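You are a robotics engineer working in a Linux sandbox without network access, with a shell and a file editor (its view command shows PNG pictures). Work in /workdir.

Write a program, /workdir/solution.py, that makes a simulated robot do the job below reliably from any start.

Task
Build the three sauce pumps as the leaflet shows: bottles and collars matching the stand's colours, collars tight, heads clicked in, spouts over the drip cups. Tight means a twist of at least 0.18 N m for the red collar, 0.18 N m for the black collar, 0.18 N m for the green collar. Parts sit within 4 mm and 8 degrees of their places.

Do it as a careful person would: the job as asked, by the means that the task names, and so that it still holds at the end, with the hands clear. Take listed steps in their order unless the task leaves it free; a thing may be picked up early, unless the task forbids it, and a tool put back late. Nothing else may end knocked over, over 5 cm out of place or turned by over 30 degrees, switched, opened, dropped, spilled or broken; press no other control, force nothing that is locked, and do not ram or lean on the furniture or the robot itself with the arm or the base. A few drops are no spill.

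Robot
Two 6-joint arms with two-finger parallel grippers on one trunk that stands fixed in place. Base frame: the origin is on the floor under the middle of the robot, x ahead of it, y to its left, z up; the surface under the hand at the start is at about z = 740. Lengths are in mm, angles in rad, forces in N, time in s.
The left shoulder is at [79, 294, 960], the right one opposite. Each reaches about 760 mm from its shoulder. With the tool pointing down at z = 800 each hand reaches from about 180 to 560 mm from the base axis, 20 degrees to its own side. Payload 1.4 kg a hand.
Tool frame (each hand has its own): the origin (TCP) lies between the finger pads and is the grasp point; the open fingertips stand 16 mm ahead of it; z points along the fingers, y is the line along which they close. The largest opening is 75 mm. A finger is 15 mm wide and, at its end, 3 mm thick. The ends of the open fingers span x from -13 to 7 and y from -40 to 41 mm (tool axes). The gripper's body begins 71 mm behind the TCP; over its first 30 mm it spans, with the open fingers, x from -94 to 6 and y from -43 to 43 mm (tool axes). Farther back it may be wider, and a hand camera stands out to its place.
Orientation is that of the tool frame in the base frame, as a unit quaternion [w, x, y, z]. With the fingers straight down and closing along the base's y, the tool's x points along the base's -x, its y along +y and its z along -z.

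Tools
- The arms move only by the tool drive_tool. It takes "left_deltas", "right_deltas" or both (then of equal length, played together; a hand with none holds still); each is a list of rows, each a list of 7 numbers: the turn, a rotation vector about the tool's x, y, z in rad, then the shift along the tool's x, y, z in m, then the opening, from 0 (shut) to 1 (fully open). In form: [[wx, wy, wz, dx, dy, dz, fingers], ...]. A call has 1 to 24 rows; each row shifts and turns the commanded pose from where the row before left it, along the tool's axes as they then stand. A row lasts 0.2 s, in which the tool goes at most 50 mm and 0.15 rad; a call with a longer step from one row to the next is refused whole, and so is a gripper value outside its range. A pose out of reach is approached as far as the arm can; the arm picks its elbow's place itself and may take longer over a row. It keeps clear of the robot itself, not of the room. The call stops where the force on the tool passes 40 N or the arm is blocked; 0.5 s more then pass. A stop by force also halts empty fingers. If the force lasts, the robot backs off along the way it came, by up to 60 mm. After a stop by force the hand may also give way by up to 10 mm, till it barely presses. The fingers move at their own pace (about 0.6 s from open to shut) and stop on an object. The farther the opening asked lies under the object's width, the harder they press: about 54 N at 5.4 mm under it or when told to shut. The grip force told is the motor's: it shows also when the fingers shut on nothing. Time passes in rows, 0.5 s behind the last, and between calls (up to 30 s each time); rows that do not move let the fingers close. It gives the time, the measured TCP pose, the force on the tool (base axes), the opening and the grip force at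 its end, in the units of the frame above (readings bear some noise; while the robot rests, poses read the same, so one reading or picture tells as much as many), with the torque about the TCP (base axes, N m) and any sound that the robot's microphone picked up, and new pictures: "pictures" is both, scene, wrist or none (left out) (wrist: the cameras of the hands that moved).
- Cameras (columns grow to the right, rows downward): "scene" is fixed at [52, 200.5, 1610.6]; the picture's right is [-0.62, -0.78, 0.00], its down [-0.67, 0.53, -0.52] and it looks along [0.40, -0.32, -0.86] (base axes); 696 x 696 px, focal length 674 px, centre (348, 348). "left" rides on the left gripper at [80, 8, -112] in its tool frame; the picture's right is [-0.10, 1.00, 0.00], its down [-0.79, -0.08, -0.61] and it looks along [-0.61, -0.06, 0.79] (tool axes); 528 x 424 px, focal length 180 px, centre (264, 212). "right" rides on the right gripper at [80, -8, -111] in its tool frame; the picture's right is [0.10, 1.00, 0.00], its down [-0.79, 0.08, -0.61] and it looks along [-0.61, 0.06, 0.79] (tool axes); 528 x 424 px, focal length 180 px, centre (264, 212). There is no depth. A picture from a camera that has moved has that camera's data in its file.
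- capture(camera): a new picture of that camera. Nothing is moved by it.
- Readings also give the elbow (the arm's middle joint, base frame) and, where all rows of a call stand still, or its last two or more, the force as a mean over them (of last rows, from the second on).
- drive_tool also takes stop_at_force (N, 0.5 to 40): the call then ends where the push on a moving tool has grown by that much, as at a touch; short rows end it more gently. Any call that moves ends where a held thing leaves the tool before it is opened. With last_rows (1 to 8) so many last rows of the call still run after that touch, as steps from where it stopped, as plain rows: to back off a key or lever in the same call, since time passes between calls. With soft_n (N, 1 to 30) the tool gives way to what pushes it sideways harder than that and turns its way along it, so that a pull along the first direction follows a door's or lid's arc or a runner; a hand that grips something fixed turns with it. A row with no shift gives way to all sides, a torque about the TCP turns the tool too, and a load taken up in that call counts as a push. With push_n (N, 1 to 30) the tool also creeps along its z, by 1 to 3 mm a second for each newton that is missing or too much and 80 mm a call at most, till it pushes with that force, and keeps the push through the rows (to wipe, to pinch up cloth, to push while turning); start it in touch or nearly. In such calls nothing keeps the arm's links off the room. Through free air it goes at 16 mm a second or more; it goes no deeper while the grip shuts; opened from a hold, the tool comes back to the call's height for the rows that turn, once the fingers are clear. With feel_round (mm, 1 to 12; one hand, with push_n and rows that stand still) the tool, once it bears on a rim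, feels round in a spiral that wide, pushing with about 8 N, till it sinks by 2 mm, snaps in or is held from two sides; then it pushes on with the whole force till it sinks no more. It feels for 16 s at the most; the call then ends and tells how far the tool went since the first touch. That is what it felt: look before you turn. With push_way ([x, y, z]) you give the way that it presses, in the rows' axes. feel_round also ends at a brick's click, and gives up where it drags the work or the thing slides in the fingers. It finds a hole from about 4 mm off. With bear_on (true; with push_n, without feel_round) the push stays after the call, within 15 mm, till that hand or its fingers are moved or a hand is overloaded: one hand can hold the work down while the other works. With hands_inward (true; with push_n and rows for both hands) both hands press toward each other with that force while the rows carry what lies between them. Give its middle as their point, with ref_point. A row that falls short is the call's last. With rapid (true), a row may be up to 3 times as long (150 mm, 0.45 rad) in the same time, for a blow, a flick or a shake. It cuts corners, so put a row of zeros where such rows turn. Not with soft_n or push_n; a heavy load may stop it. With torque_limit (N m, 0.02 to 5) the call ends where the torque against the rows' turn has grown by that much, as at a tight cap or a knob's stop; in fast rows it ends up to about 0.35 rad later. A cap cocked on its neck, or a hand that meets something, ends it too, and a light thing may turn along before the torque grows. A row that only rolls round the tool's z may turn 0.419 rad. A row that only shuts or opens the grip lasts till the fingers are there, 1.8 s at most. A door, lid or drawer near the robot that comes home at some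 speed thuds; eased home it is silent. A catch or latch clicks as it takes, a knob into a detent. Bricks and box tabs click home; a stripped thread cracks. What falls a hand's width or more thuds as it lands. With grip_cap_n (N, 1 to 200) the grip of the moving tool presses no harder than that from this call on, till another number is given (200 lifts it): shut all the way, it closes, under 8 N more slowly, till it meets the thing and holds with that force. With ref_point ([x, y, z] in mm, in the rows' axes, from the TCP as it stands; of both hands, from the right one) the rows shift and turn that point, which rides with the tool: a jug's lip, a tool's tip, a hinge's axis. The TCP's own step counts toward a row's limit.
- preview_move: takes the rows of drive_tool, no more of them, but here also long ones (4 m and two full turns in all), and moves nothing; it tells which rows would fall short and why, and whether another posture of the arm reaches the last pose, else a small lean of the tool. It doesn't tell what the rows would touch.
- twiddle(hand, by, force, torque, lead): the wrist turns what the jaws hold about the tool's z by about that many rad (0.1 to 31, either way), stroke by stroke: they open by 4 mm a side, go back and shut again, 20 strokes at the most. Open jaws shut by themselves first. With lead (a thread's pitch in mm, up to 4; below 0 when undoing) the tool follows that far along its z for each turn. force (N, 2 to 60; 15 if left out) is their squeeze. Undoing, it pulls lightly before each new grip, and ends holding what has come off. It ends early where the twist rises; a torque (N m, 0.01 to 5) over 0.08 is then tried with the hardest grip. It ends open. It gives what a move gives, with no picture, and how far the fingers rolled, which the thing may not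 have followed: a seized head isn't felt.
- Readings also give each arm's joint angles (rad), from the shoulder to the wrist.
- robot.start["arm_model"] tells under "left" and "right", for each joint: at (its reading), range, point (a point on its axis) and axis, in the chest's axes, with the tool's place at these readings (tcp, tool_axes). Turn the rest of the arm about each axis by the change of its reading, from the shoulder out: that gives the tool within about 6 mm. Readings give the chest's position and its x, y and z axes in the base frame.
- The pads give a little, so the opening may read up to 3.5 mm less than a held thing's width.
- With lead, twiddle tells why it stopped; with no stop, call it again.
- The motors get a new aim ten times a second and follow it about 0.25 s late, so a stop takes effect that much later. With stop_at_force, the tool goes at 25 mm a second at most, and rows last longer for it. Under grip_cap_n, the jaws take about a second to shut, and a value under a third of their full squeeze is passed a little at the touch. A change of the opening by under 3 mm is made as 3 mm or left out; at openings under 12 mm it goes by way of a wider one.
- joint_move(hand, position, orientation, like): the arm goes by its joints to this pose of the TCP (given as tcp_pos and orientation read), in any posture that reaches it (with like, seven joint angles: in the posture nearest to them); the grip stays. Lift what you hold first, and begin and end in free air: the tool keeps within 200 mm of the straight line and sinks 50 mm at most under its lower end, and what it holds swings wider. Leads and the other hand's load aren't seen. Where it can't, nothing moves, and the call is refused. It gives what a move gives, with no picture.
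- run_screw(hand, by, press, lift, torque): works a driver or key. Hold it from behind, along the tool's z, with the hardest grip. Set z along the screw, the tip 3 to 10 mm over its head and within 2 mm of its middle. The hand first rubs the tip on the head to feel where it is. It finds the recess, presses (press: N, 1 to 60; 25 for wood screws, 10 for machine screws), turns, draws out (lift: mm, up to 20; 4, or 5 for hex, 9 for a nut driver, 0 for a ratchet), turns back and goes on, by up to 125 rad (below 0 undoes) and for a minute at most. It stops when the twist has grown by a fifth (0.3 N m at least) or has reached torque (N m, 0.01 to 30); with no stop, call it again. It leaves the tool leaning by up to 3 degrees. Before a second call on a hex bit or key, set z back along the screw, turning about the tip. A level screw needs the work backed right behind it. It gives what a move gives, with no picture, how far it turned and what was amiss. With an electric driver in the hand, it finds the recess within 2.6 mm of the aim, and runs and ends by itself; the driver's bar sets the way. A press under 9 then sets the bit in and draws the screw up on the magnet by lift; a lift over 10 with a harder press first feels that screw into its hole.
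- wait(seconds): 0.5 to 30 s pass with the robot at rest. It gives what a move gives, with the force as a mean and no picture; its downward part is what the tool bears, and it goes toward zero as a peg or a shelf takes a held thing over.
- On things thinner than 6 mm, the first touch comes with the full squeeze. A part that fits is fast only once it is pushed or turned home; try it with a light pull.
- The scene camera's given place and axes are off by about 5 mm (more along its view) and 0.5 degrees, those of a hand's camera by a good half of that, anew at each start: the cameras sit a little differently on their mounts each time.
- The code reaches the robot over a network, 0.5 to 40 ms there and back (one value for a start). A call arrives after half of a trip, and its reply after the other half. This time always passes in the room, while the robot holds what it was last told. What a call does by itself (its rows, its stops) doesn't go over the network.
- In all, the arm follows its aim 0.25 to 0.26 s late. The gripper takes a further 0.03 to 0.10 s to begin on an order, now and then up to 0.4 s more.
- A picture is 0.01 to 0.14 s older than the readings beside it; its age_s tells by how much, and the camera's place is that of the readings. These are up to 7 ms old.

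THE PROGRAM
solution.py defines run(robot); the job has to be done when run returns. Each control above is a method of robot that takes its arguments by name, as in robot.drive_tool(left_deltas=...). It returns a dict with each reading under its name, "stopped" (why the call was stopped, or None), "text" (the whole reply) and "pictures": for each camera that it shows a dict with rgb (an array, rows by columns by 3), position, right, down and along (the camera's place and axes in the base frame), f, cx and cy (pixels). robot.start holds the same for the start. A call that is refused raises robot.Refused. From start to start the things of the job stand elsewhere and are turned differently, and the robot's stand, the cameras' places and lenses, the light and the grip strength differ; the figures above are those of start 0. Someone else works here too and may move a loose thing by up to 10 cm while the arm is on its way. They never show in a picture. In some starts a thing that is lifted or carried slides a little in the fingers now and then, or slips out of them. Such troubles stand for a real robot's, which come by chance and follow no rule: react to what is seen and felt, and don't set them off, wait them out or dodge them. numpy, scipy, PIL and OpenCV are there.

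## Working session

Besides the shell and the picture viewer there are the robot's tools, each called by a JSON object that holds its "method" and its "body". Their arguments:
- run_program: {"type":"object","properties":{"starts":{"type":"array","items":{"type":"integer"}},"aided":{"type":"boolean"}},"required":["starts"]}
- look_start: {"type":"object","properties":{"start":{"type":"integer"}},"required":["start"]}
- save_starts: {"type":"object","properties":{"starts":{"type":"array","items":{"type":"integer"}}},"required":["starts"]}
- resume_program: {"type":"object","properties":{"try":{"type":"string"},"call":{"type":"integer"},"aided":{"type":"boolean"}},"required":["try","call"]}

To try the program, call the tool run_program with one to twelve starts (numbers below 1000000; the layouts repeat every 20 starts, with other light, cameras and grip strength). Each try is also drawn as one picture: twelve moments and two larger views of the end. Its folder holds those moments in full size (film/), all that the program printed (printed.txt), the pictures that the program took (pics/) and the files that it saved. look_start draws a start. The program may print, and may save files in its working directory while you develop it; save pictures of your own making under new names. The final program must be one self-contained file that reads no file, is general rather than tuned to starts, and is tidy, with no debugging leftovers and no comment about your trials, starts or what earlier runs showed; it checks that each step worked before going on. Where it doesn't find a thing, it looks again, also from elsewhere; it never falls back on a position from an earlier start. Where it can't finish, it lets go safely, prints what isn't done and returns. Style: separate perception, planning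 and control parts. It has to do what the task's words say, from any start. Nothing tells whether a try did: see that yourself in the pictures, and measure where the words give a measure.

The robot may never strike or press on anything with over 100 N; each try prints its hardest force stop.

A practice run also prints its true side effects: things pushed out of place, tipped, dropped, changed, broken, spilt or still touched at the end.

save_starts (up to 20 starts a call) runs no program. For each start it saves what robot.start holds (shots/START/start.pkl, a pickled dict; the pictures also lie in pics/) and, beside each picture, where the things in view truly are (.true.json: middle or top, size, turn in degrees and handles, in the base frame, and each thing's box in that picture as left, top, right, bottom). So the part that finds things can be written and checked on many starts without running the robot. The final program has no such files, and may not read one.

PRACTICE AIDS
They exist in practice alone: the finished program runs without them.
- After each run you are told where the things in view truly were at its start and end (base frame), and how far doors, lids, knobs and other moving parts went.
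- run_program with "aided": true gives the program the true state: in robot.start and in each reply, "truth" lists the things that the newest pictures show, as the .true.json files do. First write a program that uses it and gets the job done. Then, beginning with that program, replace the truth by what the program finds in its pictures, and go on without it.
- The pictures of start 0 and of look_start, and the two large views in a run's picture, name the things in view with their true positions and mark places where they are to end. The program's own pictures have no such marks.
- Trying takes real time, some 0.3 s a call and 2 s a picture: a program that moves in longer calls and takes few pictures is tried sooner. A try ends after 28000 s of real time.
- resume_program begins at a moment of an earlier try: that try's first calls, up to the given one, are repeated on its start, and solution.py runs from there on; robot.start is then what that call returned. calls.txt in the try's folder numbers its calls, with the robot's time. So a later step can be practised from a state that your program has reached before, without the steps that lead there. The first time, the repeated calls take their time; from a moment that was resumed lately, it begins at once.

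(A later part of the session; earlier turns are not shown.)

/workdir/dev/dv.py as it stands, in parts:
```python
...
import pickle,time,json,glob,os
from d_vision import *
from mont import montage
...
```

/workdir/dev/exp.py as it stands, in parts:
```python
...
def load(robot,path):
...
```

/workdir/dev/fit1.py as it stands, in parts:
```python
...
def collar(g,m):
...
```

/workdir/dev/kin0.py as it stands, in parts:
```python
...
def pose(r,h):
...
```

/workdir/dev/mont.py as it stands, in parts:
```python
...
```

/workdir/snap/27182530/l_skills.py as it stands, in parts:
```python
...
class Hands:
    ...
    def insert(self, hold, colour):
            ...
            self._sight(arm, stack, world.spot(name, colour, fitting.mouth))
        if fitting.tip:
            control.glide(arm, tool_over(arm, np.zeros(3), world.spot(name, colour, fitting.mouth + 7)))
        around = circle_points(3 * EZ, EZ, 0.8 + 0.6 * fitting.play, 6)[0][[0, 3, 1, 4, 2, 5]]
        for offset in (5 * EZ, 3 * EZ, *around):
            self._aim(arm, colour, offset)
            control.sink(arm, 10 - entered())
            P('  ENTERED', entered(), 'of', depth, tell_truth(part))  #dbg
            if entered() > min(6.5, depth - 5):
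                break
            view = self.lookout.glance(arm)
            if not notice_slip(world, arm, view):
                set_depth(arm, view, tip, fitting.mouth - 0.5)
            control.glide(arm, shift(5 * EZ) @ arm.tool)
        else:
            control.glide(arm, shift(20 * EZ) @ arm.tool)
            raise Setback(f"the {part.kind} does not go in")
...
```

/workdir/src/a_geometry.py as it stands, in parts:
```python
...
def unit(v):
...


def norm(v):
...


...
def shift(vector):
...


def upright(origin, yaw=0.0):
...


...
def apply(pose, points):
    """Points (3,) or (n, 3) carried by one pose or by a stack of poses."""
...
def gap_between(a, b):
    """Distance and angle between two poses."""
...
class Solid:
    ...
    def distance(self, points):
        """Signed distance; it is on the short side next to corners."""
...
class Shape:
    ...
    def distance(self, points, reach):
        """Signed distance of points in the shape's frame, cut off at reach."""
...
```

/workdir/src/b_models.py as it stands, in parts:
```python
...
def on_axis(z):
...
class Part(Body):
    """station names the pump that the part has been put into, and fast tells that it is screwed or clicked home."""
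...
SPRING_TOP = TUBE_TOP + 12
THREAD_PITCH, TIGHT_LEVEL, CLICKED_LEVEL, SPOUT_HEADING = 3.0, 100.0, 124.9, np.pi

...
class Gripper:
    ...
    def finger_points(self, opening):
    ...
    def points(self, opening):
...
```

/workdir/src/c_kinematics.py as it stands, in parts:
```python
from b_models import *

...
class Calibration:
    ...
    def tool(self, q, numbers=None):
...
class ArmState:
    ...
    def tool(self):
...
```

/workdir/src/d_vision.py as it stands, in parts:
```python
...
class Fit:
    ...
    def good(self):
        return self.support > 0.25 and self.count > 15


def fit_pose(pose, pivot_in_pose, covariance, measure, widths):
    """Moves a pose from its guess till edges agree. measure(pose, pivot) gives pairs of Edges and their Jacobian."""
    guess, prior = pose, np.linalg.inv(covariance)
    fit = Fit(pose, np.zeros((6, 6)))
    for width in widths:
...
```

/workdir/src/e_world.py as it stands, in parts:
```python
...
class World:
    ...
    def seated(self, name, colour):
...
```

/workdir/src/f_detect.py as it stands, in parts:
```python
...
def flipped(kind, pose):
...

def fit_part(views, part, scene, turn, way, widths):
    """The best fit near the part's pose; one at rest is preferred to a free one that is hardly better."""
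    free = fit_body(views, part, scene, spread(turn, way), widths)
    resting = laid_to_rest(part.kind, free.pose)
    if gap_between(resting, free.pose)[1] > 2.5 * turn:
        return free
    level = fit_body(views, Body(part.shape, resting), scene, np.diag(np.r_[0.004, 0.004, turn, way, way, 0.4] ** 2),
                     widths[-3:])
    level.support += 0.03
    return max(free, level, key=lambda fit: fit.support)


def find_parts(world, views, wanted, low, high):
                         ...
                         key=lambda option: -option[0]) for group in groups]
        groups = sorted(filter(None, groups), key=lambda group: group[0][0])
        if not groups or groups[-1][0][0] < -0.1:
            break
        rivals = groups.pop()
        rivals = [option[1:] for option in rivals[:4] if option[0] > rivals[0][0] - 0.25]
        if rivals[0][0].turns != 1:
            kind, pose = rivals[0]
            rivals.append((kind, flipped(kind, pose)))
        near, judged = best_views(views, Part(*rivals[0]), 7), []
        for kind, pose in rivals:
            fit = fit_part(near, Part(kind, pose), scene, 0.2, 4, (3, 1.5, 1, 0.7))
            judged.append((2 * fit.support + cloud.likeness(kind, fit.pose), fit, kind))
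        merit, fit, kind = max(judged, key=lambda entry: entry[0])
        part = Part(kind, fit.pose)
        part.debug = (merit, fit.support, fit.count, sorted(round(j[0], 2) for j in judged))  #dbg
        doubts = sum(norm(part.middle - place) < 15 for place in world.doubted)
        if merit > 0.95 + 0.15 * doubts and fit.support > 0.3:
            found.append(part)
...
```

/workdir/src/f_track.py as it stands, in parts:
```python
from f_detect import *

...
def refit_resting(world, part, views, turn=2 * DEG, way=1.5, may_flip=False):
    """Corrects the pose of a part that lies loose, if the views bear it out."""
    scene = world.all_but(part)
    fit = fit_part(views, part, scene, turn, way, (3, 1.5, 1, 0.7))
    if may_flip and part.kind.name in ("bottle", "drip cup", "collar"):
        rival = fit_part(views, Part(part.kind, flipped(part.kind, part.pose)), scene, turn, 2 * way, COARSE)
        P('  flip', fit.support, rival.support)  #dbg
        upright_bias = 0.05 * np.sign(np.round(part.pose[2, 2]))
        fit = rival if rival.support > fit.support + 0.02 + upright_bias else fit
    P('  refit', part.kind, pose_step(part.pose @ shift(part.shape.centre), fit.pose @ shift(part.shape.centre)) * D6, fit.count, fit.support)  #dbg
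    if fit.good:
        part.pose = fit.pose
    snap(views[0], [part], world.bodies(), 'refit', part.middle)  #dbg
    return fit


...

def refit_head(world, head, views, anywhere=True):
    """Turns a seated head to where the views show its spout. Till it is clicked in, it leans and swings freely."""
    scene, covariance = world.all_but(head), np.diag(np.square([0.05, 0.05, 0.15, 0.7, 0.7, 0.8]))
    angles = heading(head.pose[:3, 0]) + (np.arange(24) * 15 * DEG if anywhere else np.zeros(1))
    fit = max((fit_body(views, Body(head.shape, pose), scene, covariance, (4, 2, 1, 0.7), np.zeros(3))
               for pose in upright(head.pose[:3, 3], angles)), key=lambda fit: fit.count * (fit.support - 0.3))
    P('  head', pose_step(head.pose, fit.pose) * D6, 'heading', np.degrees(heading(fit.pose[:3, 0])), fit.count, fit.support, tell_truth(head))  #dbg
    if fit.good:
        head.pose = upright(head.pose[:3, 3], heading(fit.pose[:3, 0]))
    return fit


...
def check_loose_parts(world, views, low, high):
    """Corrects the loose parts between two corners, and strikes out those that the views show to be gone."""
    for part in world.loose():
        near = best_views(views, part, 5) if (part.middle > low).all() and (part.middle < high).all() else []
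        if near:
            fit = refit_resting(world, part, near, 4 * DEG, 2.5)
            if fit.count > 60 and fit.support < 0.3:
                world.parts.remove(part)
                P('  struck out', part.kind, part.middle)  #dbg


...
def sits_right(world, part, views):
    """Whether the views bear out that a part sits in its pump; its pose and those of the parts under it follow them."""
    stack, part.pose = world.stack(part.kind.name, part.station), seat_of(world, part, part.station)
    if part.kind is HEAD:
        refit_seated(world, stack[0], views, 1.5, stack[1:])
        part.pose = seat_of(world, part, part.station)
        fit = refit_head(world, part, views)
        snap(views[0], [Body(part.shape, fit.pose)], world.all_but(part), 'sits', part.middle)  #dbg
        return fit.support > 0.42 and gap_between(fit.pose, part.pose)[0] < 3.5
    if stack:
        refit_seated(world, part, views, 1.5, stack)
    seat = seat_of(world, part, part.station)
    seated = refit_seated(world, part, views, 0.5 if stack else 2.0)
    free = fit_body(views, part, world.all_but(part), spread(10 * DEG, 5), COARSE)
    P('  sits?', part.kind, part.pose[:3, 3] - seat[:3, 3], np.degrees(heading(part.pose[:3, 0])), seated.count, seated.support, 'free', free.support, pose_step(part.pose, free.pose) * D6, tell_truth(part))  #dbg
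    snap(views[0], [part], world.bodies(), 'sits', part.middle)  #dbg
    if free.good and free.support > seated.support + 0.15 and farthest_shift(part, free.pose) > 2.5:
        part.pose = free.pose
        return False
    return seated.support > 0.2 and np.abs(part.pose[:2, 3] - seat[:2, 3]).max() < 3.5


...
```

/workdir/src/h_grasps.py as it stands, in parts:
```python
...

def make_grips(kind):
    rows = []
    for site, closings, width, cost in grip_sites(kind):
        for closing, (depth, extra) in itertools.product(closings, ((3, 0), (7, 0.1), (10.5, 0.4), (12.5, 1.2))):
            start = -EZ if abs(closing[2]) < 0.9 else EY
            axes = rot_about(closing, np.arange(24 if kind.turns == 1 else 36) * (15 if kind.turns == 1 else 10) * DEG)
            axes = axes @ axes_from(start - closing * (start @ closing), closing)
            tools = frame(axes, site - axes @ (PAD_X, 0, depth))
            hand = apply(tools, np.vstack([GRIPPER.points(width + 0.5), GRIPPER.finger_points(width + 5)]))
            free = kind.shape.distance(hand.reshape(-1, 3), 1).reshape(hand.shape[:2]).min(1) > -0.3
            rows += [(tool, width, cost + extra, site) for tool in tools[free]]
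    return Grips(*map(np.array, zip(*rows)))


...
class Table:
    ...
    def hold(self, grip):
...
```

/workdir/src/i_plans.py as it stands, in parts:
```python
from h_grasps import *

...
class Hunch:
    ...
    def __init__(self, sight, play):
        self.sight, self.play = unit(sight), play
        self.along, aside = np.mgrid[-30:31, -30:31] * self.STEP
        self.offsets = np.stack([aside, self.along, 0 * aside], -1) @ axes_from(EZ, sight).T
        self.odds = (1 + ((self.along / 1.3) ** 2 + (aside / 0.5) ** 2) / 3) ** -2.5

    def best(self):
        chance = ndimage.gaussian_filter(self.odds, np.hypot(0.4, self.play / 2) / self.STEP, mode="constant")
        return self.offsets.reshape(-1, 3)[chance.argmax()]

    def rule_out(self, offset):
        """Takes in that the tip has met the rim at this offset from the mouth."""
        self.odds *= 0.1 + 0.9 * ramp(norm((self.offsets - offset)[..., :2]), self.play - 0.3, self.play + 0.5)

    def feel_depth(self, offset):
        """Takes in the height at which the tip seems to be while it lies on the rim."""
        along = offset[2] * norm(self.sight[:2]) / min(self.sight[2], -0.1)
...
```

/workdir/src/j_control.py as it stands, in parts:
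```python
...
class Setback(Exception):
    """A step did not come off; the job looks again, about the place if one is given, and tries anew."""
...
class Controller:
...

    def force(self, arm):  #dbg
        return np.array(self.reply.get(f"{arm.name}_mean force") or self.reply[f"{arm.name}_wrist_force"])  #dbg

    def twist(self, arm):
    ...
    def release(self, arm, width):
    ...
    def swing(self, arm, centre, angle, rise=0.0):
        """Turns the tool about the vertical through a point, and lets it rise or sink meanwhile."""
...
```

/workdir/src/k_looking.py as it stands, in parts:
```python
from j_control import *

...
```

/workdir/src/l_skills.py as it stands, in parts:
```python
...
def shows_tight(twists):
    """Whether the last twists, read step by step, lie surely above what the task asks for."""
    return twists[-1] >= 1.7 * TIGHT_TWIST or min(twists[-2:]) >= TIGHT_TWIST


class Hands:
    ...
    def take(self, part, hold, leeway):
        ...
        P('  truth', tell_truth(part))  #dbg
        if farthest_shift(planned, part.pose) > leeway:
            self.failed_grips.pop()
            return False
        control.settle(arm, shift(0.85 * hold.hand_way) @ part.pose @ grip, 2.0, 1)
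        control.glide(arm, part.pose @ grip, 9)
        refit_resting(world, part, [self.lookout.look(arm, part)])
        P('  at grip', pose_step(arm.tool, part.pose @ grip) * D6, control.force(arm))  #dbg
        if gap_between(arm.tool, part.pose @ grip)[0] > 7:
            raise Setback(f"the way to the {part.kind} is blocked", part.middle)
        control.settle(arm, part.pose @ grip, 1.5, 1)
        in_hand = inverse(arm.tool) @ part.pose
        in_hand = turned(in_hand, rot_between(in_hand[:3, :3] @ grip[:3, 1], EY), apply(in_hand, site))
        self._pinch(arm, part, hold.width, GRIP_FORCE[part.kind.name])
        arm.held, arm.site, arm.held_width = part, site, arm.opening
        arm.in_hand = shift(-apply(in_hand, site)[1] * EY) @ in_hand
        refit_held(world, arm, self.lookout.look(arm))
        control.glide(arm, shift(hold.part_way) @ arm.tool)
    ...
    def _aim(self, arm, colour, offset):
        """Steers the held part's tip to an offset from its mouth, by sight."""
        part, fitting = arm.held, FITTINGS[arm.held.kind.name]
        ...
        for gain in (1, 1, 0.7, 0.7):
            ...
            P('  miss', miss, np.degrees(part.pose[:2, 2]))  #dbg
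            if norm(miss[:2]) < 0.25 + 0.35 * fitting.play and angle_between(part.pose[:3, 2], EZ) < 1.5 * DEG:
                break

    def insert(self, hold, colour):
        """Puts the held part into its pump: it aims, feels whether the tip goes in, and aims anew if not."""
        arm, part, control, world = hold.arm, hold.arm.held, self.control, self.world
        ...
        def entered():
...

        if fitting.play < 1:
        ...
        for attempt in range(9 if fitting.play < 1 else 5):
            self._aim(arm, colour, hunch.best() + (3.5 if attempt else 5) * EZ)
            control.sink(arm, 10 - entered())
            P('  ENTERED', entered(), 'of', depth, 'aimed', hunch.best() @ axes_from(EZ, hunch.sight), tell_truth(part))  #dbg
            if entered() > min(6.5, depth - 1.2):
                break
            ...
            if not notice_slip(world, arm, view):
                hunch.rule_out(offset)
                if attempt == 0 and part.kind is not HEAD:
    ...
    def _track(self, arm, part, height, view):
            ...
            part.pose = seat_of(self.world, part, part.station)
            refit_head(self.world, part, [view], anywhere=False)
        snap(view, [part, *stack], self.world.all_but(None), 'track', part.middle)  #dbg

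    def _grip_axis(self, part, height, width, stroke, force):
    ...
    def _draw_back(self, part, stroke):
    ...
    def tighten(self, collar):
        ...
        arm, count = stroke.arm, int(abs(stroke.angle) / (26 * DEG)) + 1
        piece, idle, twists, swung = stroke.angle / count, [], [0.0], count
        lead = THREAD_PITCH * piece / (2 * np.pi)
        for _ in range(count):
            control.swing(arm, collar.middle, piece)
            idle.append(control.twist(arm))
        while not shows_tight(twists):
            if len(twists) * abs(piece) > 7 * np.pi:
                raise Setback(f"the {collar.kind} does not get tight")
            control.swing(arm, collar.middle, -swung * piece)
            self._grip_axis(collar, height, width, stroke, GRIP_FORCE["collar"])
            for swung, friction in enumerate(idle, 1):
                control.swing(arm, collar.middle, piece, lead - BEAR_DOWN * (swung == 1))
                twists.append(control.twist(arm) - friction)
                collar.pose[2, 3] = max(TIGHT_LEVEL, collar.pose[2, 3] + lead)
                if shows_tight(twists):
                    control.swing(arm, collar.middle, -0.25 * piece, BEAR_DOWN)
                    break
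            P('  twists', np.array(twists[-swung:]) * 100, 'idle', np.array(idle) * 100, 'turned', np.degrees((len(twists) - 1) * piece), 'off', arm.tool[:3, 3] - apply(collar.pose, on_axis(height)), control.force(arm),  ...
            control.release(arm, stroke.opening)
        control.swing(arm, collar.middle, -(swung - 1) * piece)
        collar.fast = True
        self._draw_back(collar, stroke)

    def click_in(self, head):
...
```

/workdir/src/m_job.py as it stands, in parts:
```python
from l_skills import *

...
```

```bash
cd /workdir; dev/e <<'E'
sub('d_vision','''        return self.support > 0.25 and self.count > 15
''','''        return self.support > 0.25 and self.count > 15

    @property
    def merit(self):
        """Unlike the support, this gains nothing from edges being hidden."""
        return self.count * (self.support - 0.3)
''')
sub('f_detect','''def fit_part(''','''def spun(pose, count):
    """The pose turned about its own axis, in so many steps all round."""
    return pose @ upright(np.zeros(3), np.arange(1, count) * 2 * np.pi / count)


def fit_part(''')
sub('f_detect','''            rivals.append((kind, flipped(kind, pose)))
''','''            rivals.append((kind, flipped(kind, pose)))
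        rivals += [(kind, turn) for kind, pose in rivals if kind is HEAD for turn in spun(pose, 2)]
''')
sub('f_track','''        fit = rival if rival.support > fit.support + 0.02 + upright_bias else fit
''','''        fit = rival if rival.support > max(0.4, fit.support + 0.02 + upright_bias) else fit
    if may_flip and part.kind is HEAD:
        rivals = [fit_part(views, Part(HEAD, pose), scene, 4 * turn, way, COARSE) for pose in spun(part.pose, 10)]
        rival = max(rivals, key=lambda fit: fit.merit)
        P('  spin', fit.merit, rival.merit)  #dbg
        fit = rival if rival.merit > fit.merit + 0.05 * fit.count else fit
''')
sub('f_track','''            fit = refit_resting(world, part, near, 4 * DEG, 2.5)
''','''            fit = refit_resting(world, part, near, 4 * DEG, 2.5, may_flip=True)
''')
sub('f_track','''def refit_head(world, head, views, anywhere=True):''','''def refit_head(world, head, views, reach=np.pi):''')
sub('f_track','''(np.arange(24) * 15 * DEG if anywhere else np.zeros(1))''','''np.arange(-reach, reach, 12 * DEG)''')
sub('f_track','''key=lambda fit: fit.count * (fit.support - 0.3))''','''key=lambda fit: fit.merit)''')
sub('l_skills','[view], anywhere=False)','[view], 50 * DEG)')
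sub('l_skills','if entered() > min(6.5, depth - 1.2):','if entered() > min(6.5, depth - 5):')
sub('f_track','''    return seated.support > 0.2 and np.abs(part.pose[:2, 3] - seat[:2, 3]).max() < 3.5''','''    return seated.support > 0.2 and norm(part.pose[:2, 3] - seat[:2, 3]) < 3.7''')
# drift of the tip while it is lowered
sub('i_plans','''        self.odds = (1 + ((self.along / 1.3) ** 2 + (aside / 0.5) ** 2) / 3) ** -2.5

    def best(self):
        chance = ndimage.gaussian_filter(self.odds, np.hypot(0.4, self.play / 2) / self.STEP, mode="constant")
        return self.offsets.reshape(-1, 3)[chance.argmax()]

    def rule_out(self, offset):
        """Takes in that the tip has met the rim at this offset from the mouth."""
''','''        self.odds = (1 + ((self.along / 1.3) ** 2 + (aside / 0.5) ** 2) / 3) ** -2.5
        self.drifts = []

    def aim(self):
        """The offset to start from, given that the tip drifts aside as it is lowered."""
        chance = ndimage.gaussian_filter(self.odds, np.hypot(0.4, self.play / 2) / self.STEP, mode="constant")
        return self.offsets.reshape(-1, 3)[chance.argmax()] - sum(self.drifts) / (len(self.drifts) + 0.8)

    def rule_out(self, start, offset):
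        """Takes in that the tip, lowered from one offset from the mouth, has met the rim at another."""
        self.drifts.append((offset - start) * (1, 1, 0))
''')
sub('l_skills','''        """Steers the held part's tip to an offset from its mouth, by sight."""''','''        """Steers the held part's tip to an offset from its mouth, by sight; gives the offset that it got to."""''')
sub('l_skills','''< 1.5 * DEG:
                break

    def insert''','''< 1.5 * DEG:
                break
        return offset + miss

    def insert''')
sub('l_skills','            self._aim(arm, colour, hunch.best() +','            start = self._aim(arm, colour, hunch.aim() +')
sub('l_skills',"'aimed', hunch.best() @","'from', start @")
sub('l_skills','hunch.rule_out(offset)','hunch.rule_out(start, offset)')
# own clearance of grips
sub('h_grasps','''            hand = apply(tools, np.vstack([GRIPPER.points(width + 0.5), GRIPPER.finger_points(width + 5)]))
            free = kind.shape.distance(hand.reshape(-1, 3), 1).reshape(hand.shape[:2]).min(1) > -0.3
            rows += [(tool, width, cost + extra, site) for tool in tools[free]]
''','''            tools = tools[misses(kind, tools, np.vstack([GRIPPER.points(width + 0.5), GRIPPER.finger_points(width + 5)]))]
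            fingers = np.vstack([GRIPPER.finger_points(width + gap) for gap in (1, 6, 12)])
            risks = sum(0.8 * ~misses(kind, tools @ shift(error), fingers) for error in 3 * np.array([EX, -EX, EZ]))
            rows += [(tool, width, cost + extra + risk, site) for tool, risk in zip(tools, risks)]
''')
sub('h_grasps','def make_grips','''def misses(kind, tools, points):
    """For each tool pose in a part's frame: whether these points on the hand stay out of the part."""
    placed = apply(tools, points)
    return kind.shape.distance(placed.reshape(-1, 3), 1).reshape(placed.shape[:2]).min(1) > -0.3


def make_grips''')
sub('j_control','''    def force(self, arm):  #dbg
        return np.array(self.reply.get(f"{arm.name}_mean force") or self.reply[f"{arm.name}_wrist_force"])  #dbg
''','''    def force(self, arm):
        return np.array(self.reply.get(f"{arm.name}_mean force") or self.reply[f"{arm.name}_wrist_force"])
''')
sub('l_skills','''        if gap_between(arm.tool, part.pose @ grip)[0] > 7:
''','''        if gap_between(arm.tool, part.pose @ grip)[0] > 7 or control.force(arm) @ unit(hold.hand_way) > 18:
''')
# finer steps near the end of the thread
sub('l_skills','''        piece, idle, twists, swung = stroke.angle / count, [], [0.0], count
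        lead = THREAD_PITCH * piece / (2 * np.pi)
        for _ in range(count):
            control.swing(arm, collar.middle, piece)
            idle.append(control.twist(arm))
        while not shows_tight(twists):
            if len(twists) * abs(piece) > 7 * np.pi:
                raise Setback(f"the {collar.kind} does not get tight")
            control.swing(arm, collar.middle, -swung * piece)
            self._grip_axis(collar, height, width, stroke, GRIP_FORCE["collar"])
            for swung, friction in enumerate(idle, 1):
                control.swing(arm, collar.middle, piece, lead - BEAR_DOWN * (swung == 1))
                twists.append(control.twist(arm) - friction)
                collar.pose[2, 3] = max(TIGHT_LEVEL, collar.pose[2, 3] + lead)
                if shows_tight(twists):
                    control.swing(arm, collar.middle, -0.25 * piece, BEAR_DOWN)
                    break
            P('  twists', np.array(twists[-swung:]) * 100, 'idle', np.array(idle) * 100, 'turned', np.degrees((len(twists) - 1) * piece), 'off', arm.tool[:3, 3] - apply(collar.pose, on_axis(height)), control.force(arm), arm.opening)  #dbg
            control.release(arm, stroke.opening)
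        control.swing(arm, collar.middle, -(swung - 1) * piece)
        collar.fast = True
        self._draw_back(collar, stroke)
''','''        idle, twists, swung = [], [0.0], abs(stroke.angle)
        for _ in range(count):
            control.swing(arm, collar.middle, stroke.angle / count)
            idle.append(control.twist(arm))
        for _ in range(int(7 * np.pi / abs(stroke.angle)) + 1):
            control.swing(arm, collar.middle, swung)
            self._grip_axis(collar, height, width, stroke, GRIP_FORCE["collar"])
            swung = 0.0
            while swung < abs(stroke.angle) - 3 * DEG and not shows_tight(twists):
                step = min((10 if collar.pose[2, 3] < NEARLY_TIGHT_LEVEL else 30) * DEG, abs(stroke.angle) - swung)
                lead = THREAD_PITCH * step / (2 * np.pi)
                control.swing(arm, collar.middle, -step, -lead - BEAR_DOWN * (swung == 0))
                collar.pose[2, 3], swung = max(TIGHT_LEVEL, collar.pose[2, 3] - lead), swung + step
                twists.append(control.twist(arm) - np.median(idle))
            P('  twists', np.array(twists[-6:]) * 100, 'idle', np.array(idle) * 100, 'turned', (106 - collar.pose[2, 3]) * 120, 'off', arm.tool[:3, 3] - apply(collar.pose, on_axis(height)), control.force(arm), arm.opening)  #dbg
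            collar.fast = shows_tight(twists)
            if collar.fast:
                control.swing(arm, collar.middle, 4 * DEG, BEAR_DOWN)
            control.release(arm, stroke.opening)
            if collar.fast:
                control.swing(arm, collar.middle, swung)
                return self._draw_back(collar, stroke)
        raise Setback(f"the {collar.kind} does not get tight")
''')
sub('b_models','''THREAD_PITCH, TIGHT_LEVEL, CLICKED_LEVEL, SPOUT_HEADING = 3.0, 100.0, 124.9, np.pi''','''THREAD_PITCH, NEARLY_TIGHT_LEVEL, TIGHT_LEVEL = 3.0, 101.7, 100.0
CLICKED_LEVEL, SPOUT_HEADING = 124.9, np.pi''')
sub('l_skills','return twists[-1] >= 1.7 * TIGHT_TWIST or','return twists[-1] >= 1.5 * TIGHT_TWIST or')
E
cat dev/cache.py; sed -n 1,40p dev/det.py; cat dev/dv.py | head -60; ls shots/0 shots/0/pics; python -c "
import json;d=json.load(open('/workdir/shots/0/pics/000_scene.true.json'));print(json.dumps(d)[:900])"
```

```text
from replay import *
os.makedirs('/workdir/cache',exist_ok=True)
def world(s):
    p=f'/workdir/cache/w{s}.pkl'
    if not os.path.exists(p):
        W=survey(s); del W.log; pickle.dump(W,open(p,'wb'))
    return pickle.load(open(p,'rb'))
def ortho(views,z=5,res=1.0,box=(-230,260,-470,450),best=3):
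    x,y=np.meshgrid(np.arange(box[1],box[0],-res),np.arange(box[3],box[2],-res),indexing='ij'); P=np.stack([x,y,0*x+z],-1)
    ims,ws=[],[]
    for v in views:
        uv,d=v.project(P); m=sample(v.covered(v.robot,4).astype(np.uint8),uv,cv2.INTER_NEAREST)
        w=v.inside(uv,d)*(m==0)*v.focal/np.maximum(d,1)*unit(v.eye-P)[...,2]**3
        ims.append(sample(v.balanced(),uv,cv2.INTER_CUBIC)); ws.append(w)
    ws=np.array(ws)**4+1e-12; return np.clip((np.array(ims)*ws[...,None]).sum(0)/ws.sum(0)[...,None],0,255).astype(np.uint8)
from cache import *
LOW,HIGH=(-232,-470,-9),(262,450,135)
def run(s):
    W=world(s); W.obstacles=[find_leaflet(W.views)]; T=truth(s); out=[]; t0=time.time()
    for wanted in [[BOTTLES[c]] for c in('green','red','black')]+[[CUP]*3]+[[COLLARS[c]] for c in COLOURS]+[[TUBE]*3+[HEAD]*3,[SPRING]*3]:
        W.rejected=[]
        if wanted[0]==CUP: W.obstacles+=find_heaps(W,W.views,(-260,-560,-6),(330,660,230)); out.append(f'{s:2d} heaps '+str([(len(b.shape.solids),b.shape.corners.min(0).round(),b.shape.corners.max(0).round()) for b in W.obstacles[1:]]).replace('array',''))
        t=time.time(); F=find_parts(W,W.views[1:],wanted,LOW,HIGH); t=time.time()-t
        if len(F)<len(wanted): out.append(f'{s:2d} MISSING {len(wanted)-len(F)} of {wanted[0]}; rejected '+'; '.join(f'{p.kind} {p.middle.round(0)} {p.debug[0]:.2f} {p.debug[1]:.2f}' for p in W.rejected[:3]))
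        for p in F:
            c=[x for x in T if p.kind.name.split()[-1] in x['name'] and p.kind.colour in x['name']]
            x=min(c,key=lambda x:norm(x['centre']-p.middle)) if c else None
            tilt=np.degrees(angle_between(p.pose[:3,2],EZ)); err=norm(x['centre']-p.middle) if x else 99
            if p.kind==SPRING: tilt=min(tilt,180-tilt)
            if (err<2.5 and abs(tilt-x['tilt'])<5) or (err>40 and p.debug[0]>1.6 and (len(c)<3 and p.kind.colour=='' or not c)): continue
            out.append(f"{s:2d} {str(p.kind):13s} {p.middle.round(0)} tilt {tilt:4.0f} | err {err:5.1f} tilt {x['tilt'] if x else -1:3d} of {len(c)} | merit {p.debug[0]:.2f} sup {p.debug[1]:.2f} n {p.debug[2]} {np.array(p.debug[3])} t {t:.1f}")
    pickle.dump([(str(p.kind),p.pose) for p in W.parts]+[('obstacles',W.obstacles)],open(f'cache/p{s}.pkl','wb'))
    return '\n'.join(out+[f'{s:2d} time {time.time()-t0:.0f}'])
if __name__=='__main__':
    from multiprocessing import Pool
    with Pool(2) as P:
        for o in P.imap(run,[int(a) for a in sys.argv[1:]] or range(20)): print(o,flush=True)
"dev helpers"
import sys; sys.path+=['/workdir/src','/workdir/dev'] if any('/snap/' in p for p in sys.path) else []; sys.path[:0]=[] if '/workdir/src' in sys.path else ['/workdir/src','/workdir/dev']
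import pickle,time,json,glob,os
from d_vision import *
from mont import montage
np.set_printoptions(precision=2,suppress=True,linewidth=200)
OFFS=pickle.load(open('/workdir/dev/g3.pkl','rb'))[1]
def board0(s): return np.array([490+OFFS[s%20][0],-190+OFFS[s%20][1],750.])
def start(s): return pickle.load(open(f'/workdir/shots/{s}/start.pkl','rb'))
def crop(view,sc,box,gamma=1):
    x0,y0,x1,y1=box if box is not None else (0,0,*view.size)
    M=np.array([[sc,0,(0.5-x0)*sc-0.5],[0,sc,(0.5-y0)*sc-0.5]],float)
    im=view.rgb if gamma==1 else (255*(view.rgb/255.)**gamma).astype(np.uint8)
    return cv2.warpAffine(im,M,(int((x1-x0)*sc),int((y1-y0)*sc)),flags=cv2.INTER_CUBIC),M
def draw(view,bodies,scene,sc=2,box=None,col=(0,255,255),gamma=1,r=16):
    im,M=crop(view,sc,box,gamma)
    if bodies:
        e=Edges(view,bodies,scene)
        for p,t in zip(e.pixels@M[:,:2].T+M[:,2],e.telling): cv2.circle(im,tuple((p*16).round().astype(int)),r,col if t else (255,0,255),-1,cv2.LINE_AA,4)
    return im
def around(view,p,half):
    uv,z=view.project(np.asarray(p,float)); return (uv[0]-half,uv[1]-half,uv[0]+half,uv[1]+half)
def truth(s):
    th={}
    for c in ['scene','left','right']:
        for t in json.load(open(f'/workdir/shots/{s%20}/pics/000_{c}.true.json'))['things']: th[(t['name'],tuple(t['centre']))]=t
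    return [dict(t,centre=np.array(t['centre'])-board0(s)) for t in th.values()]
def read_pose(r,h):
    o=r[h+'_orientation']; return frame(Rotation.from_quat([o[1],o[2],o[3],o[0]]).as_matrix(),r[h+'_tcp_pos'])
def read_joints(r,h): return np.delete(r[h+'_joint angles'],2)
SIDE={'left':1,'right':-1}
shots/0:
pics
start.pkl

shots/0/pics:
000_left.json
000_left.png
000_left.true.json
000_right.json
000_right.png
000_right.true.json
000_scene.json
000_scene.png
000_scene.true.json
{"time_s": 0.0, "things": [{"name": "red bottle", "centre": [504.0, 114.0, 802.0], "size": [55.0, 55.0, 104.0], "yaw": 72.0, "tilt": 0, "foot_top_z": [750.0, 854.0], "box": [188, 368, 226, 437]}, {"name": "pump tube", "centre": [582.0, -368.0, 765.0], "size": [32.0, 32.0, 120.0], "yaw": 13.0, "tilt": 87, "foot_top_z": [746.0, 784.0], "box": [405, 189, 451, 236]}, {"name": "spring", "centre": [673.0, -444.0, 758.0], "size": [14.0, 13.0, 36.0], "yaw": 175.0, "tilt": 0, "foot_top_z": [740.0, 776.0], "box": [419, 158, 427, 178]}, {"name": "drip cup", "centre": [320.0, -197.0, 756.0], "size": [44.0, 44.0, 20.0], "yaw": 167.0, "tilt": 23, "foot_top_z": [737.0, 776.0], "box": [441, 368, 473, 399]}, {"name": "black bottle", "centre": [608.0, 36.0, 802.0], "size": [55.0, 55.0, 104.0], "yaw": 72.0, "tilt": 0, "foot_top_z": [750.0, 854.0], "box": [179, 289, 233, 356]}, {"name": "pump tube", "centre
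```

```bash
cd /workdir && ls && wc -l src/*.py && ls dev && ls runs | tail -20
```

```text
cache
dev
old
pics
runs
shots
snap
solution.py
src
start0
   293 src/a_geometry.py
   319 src/b_models.py
   205 src/c_kinematics.py
   308 src/d_vision.py
   120 src/e_world.py
   298 src/f_detect.py
   186 src/f_track.py
   179 src/g_paths.py
   395 src/h_grasps.py
   126 src/i_plans.py
   184 src/j_control.py
   119 src/k_looking.py
   292 src/l_skills.py
   151 src/m_job.py
  3175 total
__pycache__
arcs.py
body.py
body2.py
cache.py
dbg.py
det.py
dims.py
dv.py
e
ed.py
exp.py
fingers.py
fit0.py
fit1.py
g1.pkl
g2.pkl
g3.pkl
g4.pkl
kin0.py
log.sh
mk.py
mont.py
plan.py
replay.py
show.py
sum.sh
t.py
029_start0
030_start0
031_start0
032_start1
032_start2
032_start5
033_start0
033_start1
033_start2
034_start1
034_start12
034_start2
034_start5
035_start2
036_start1
036_start12
036_start19
036_start2
036_start4
036_start5
```

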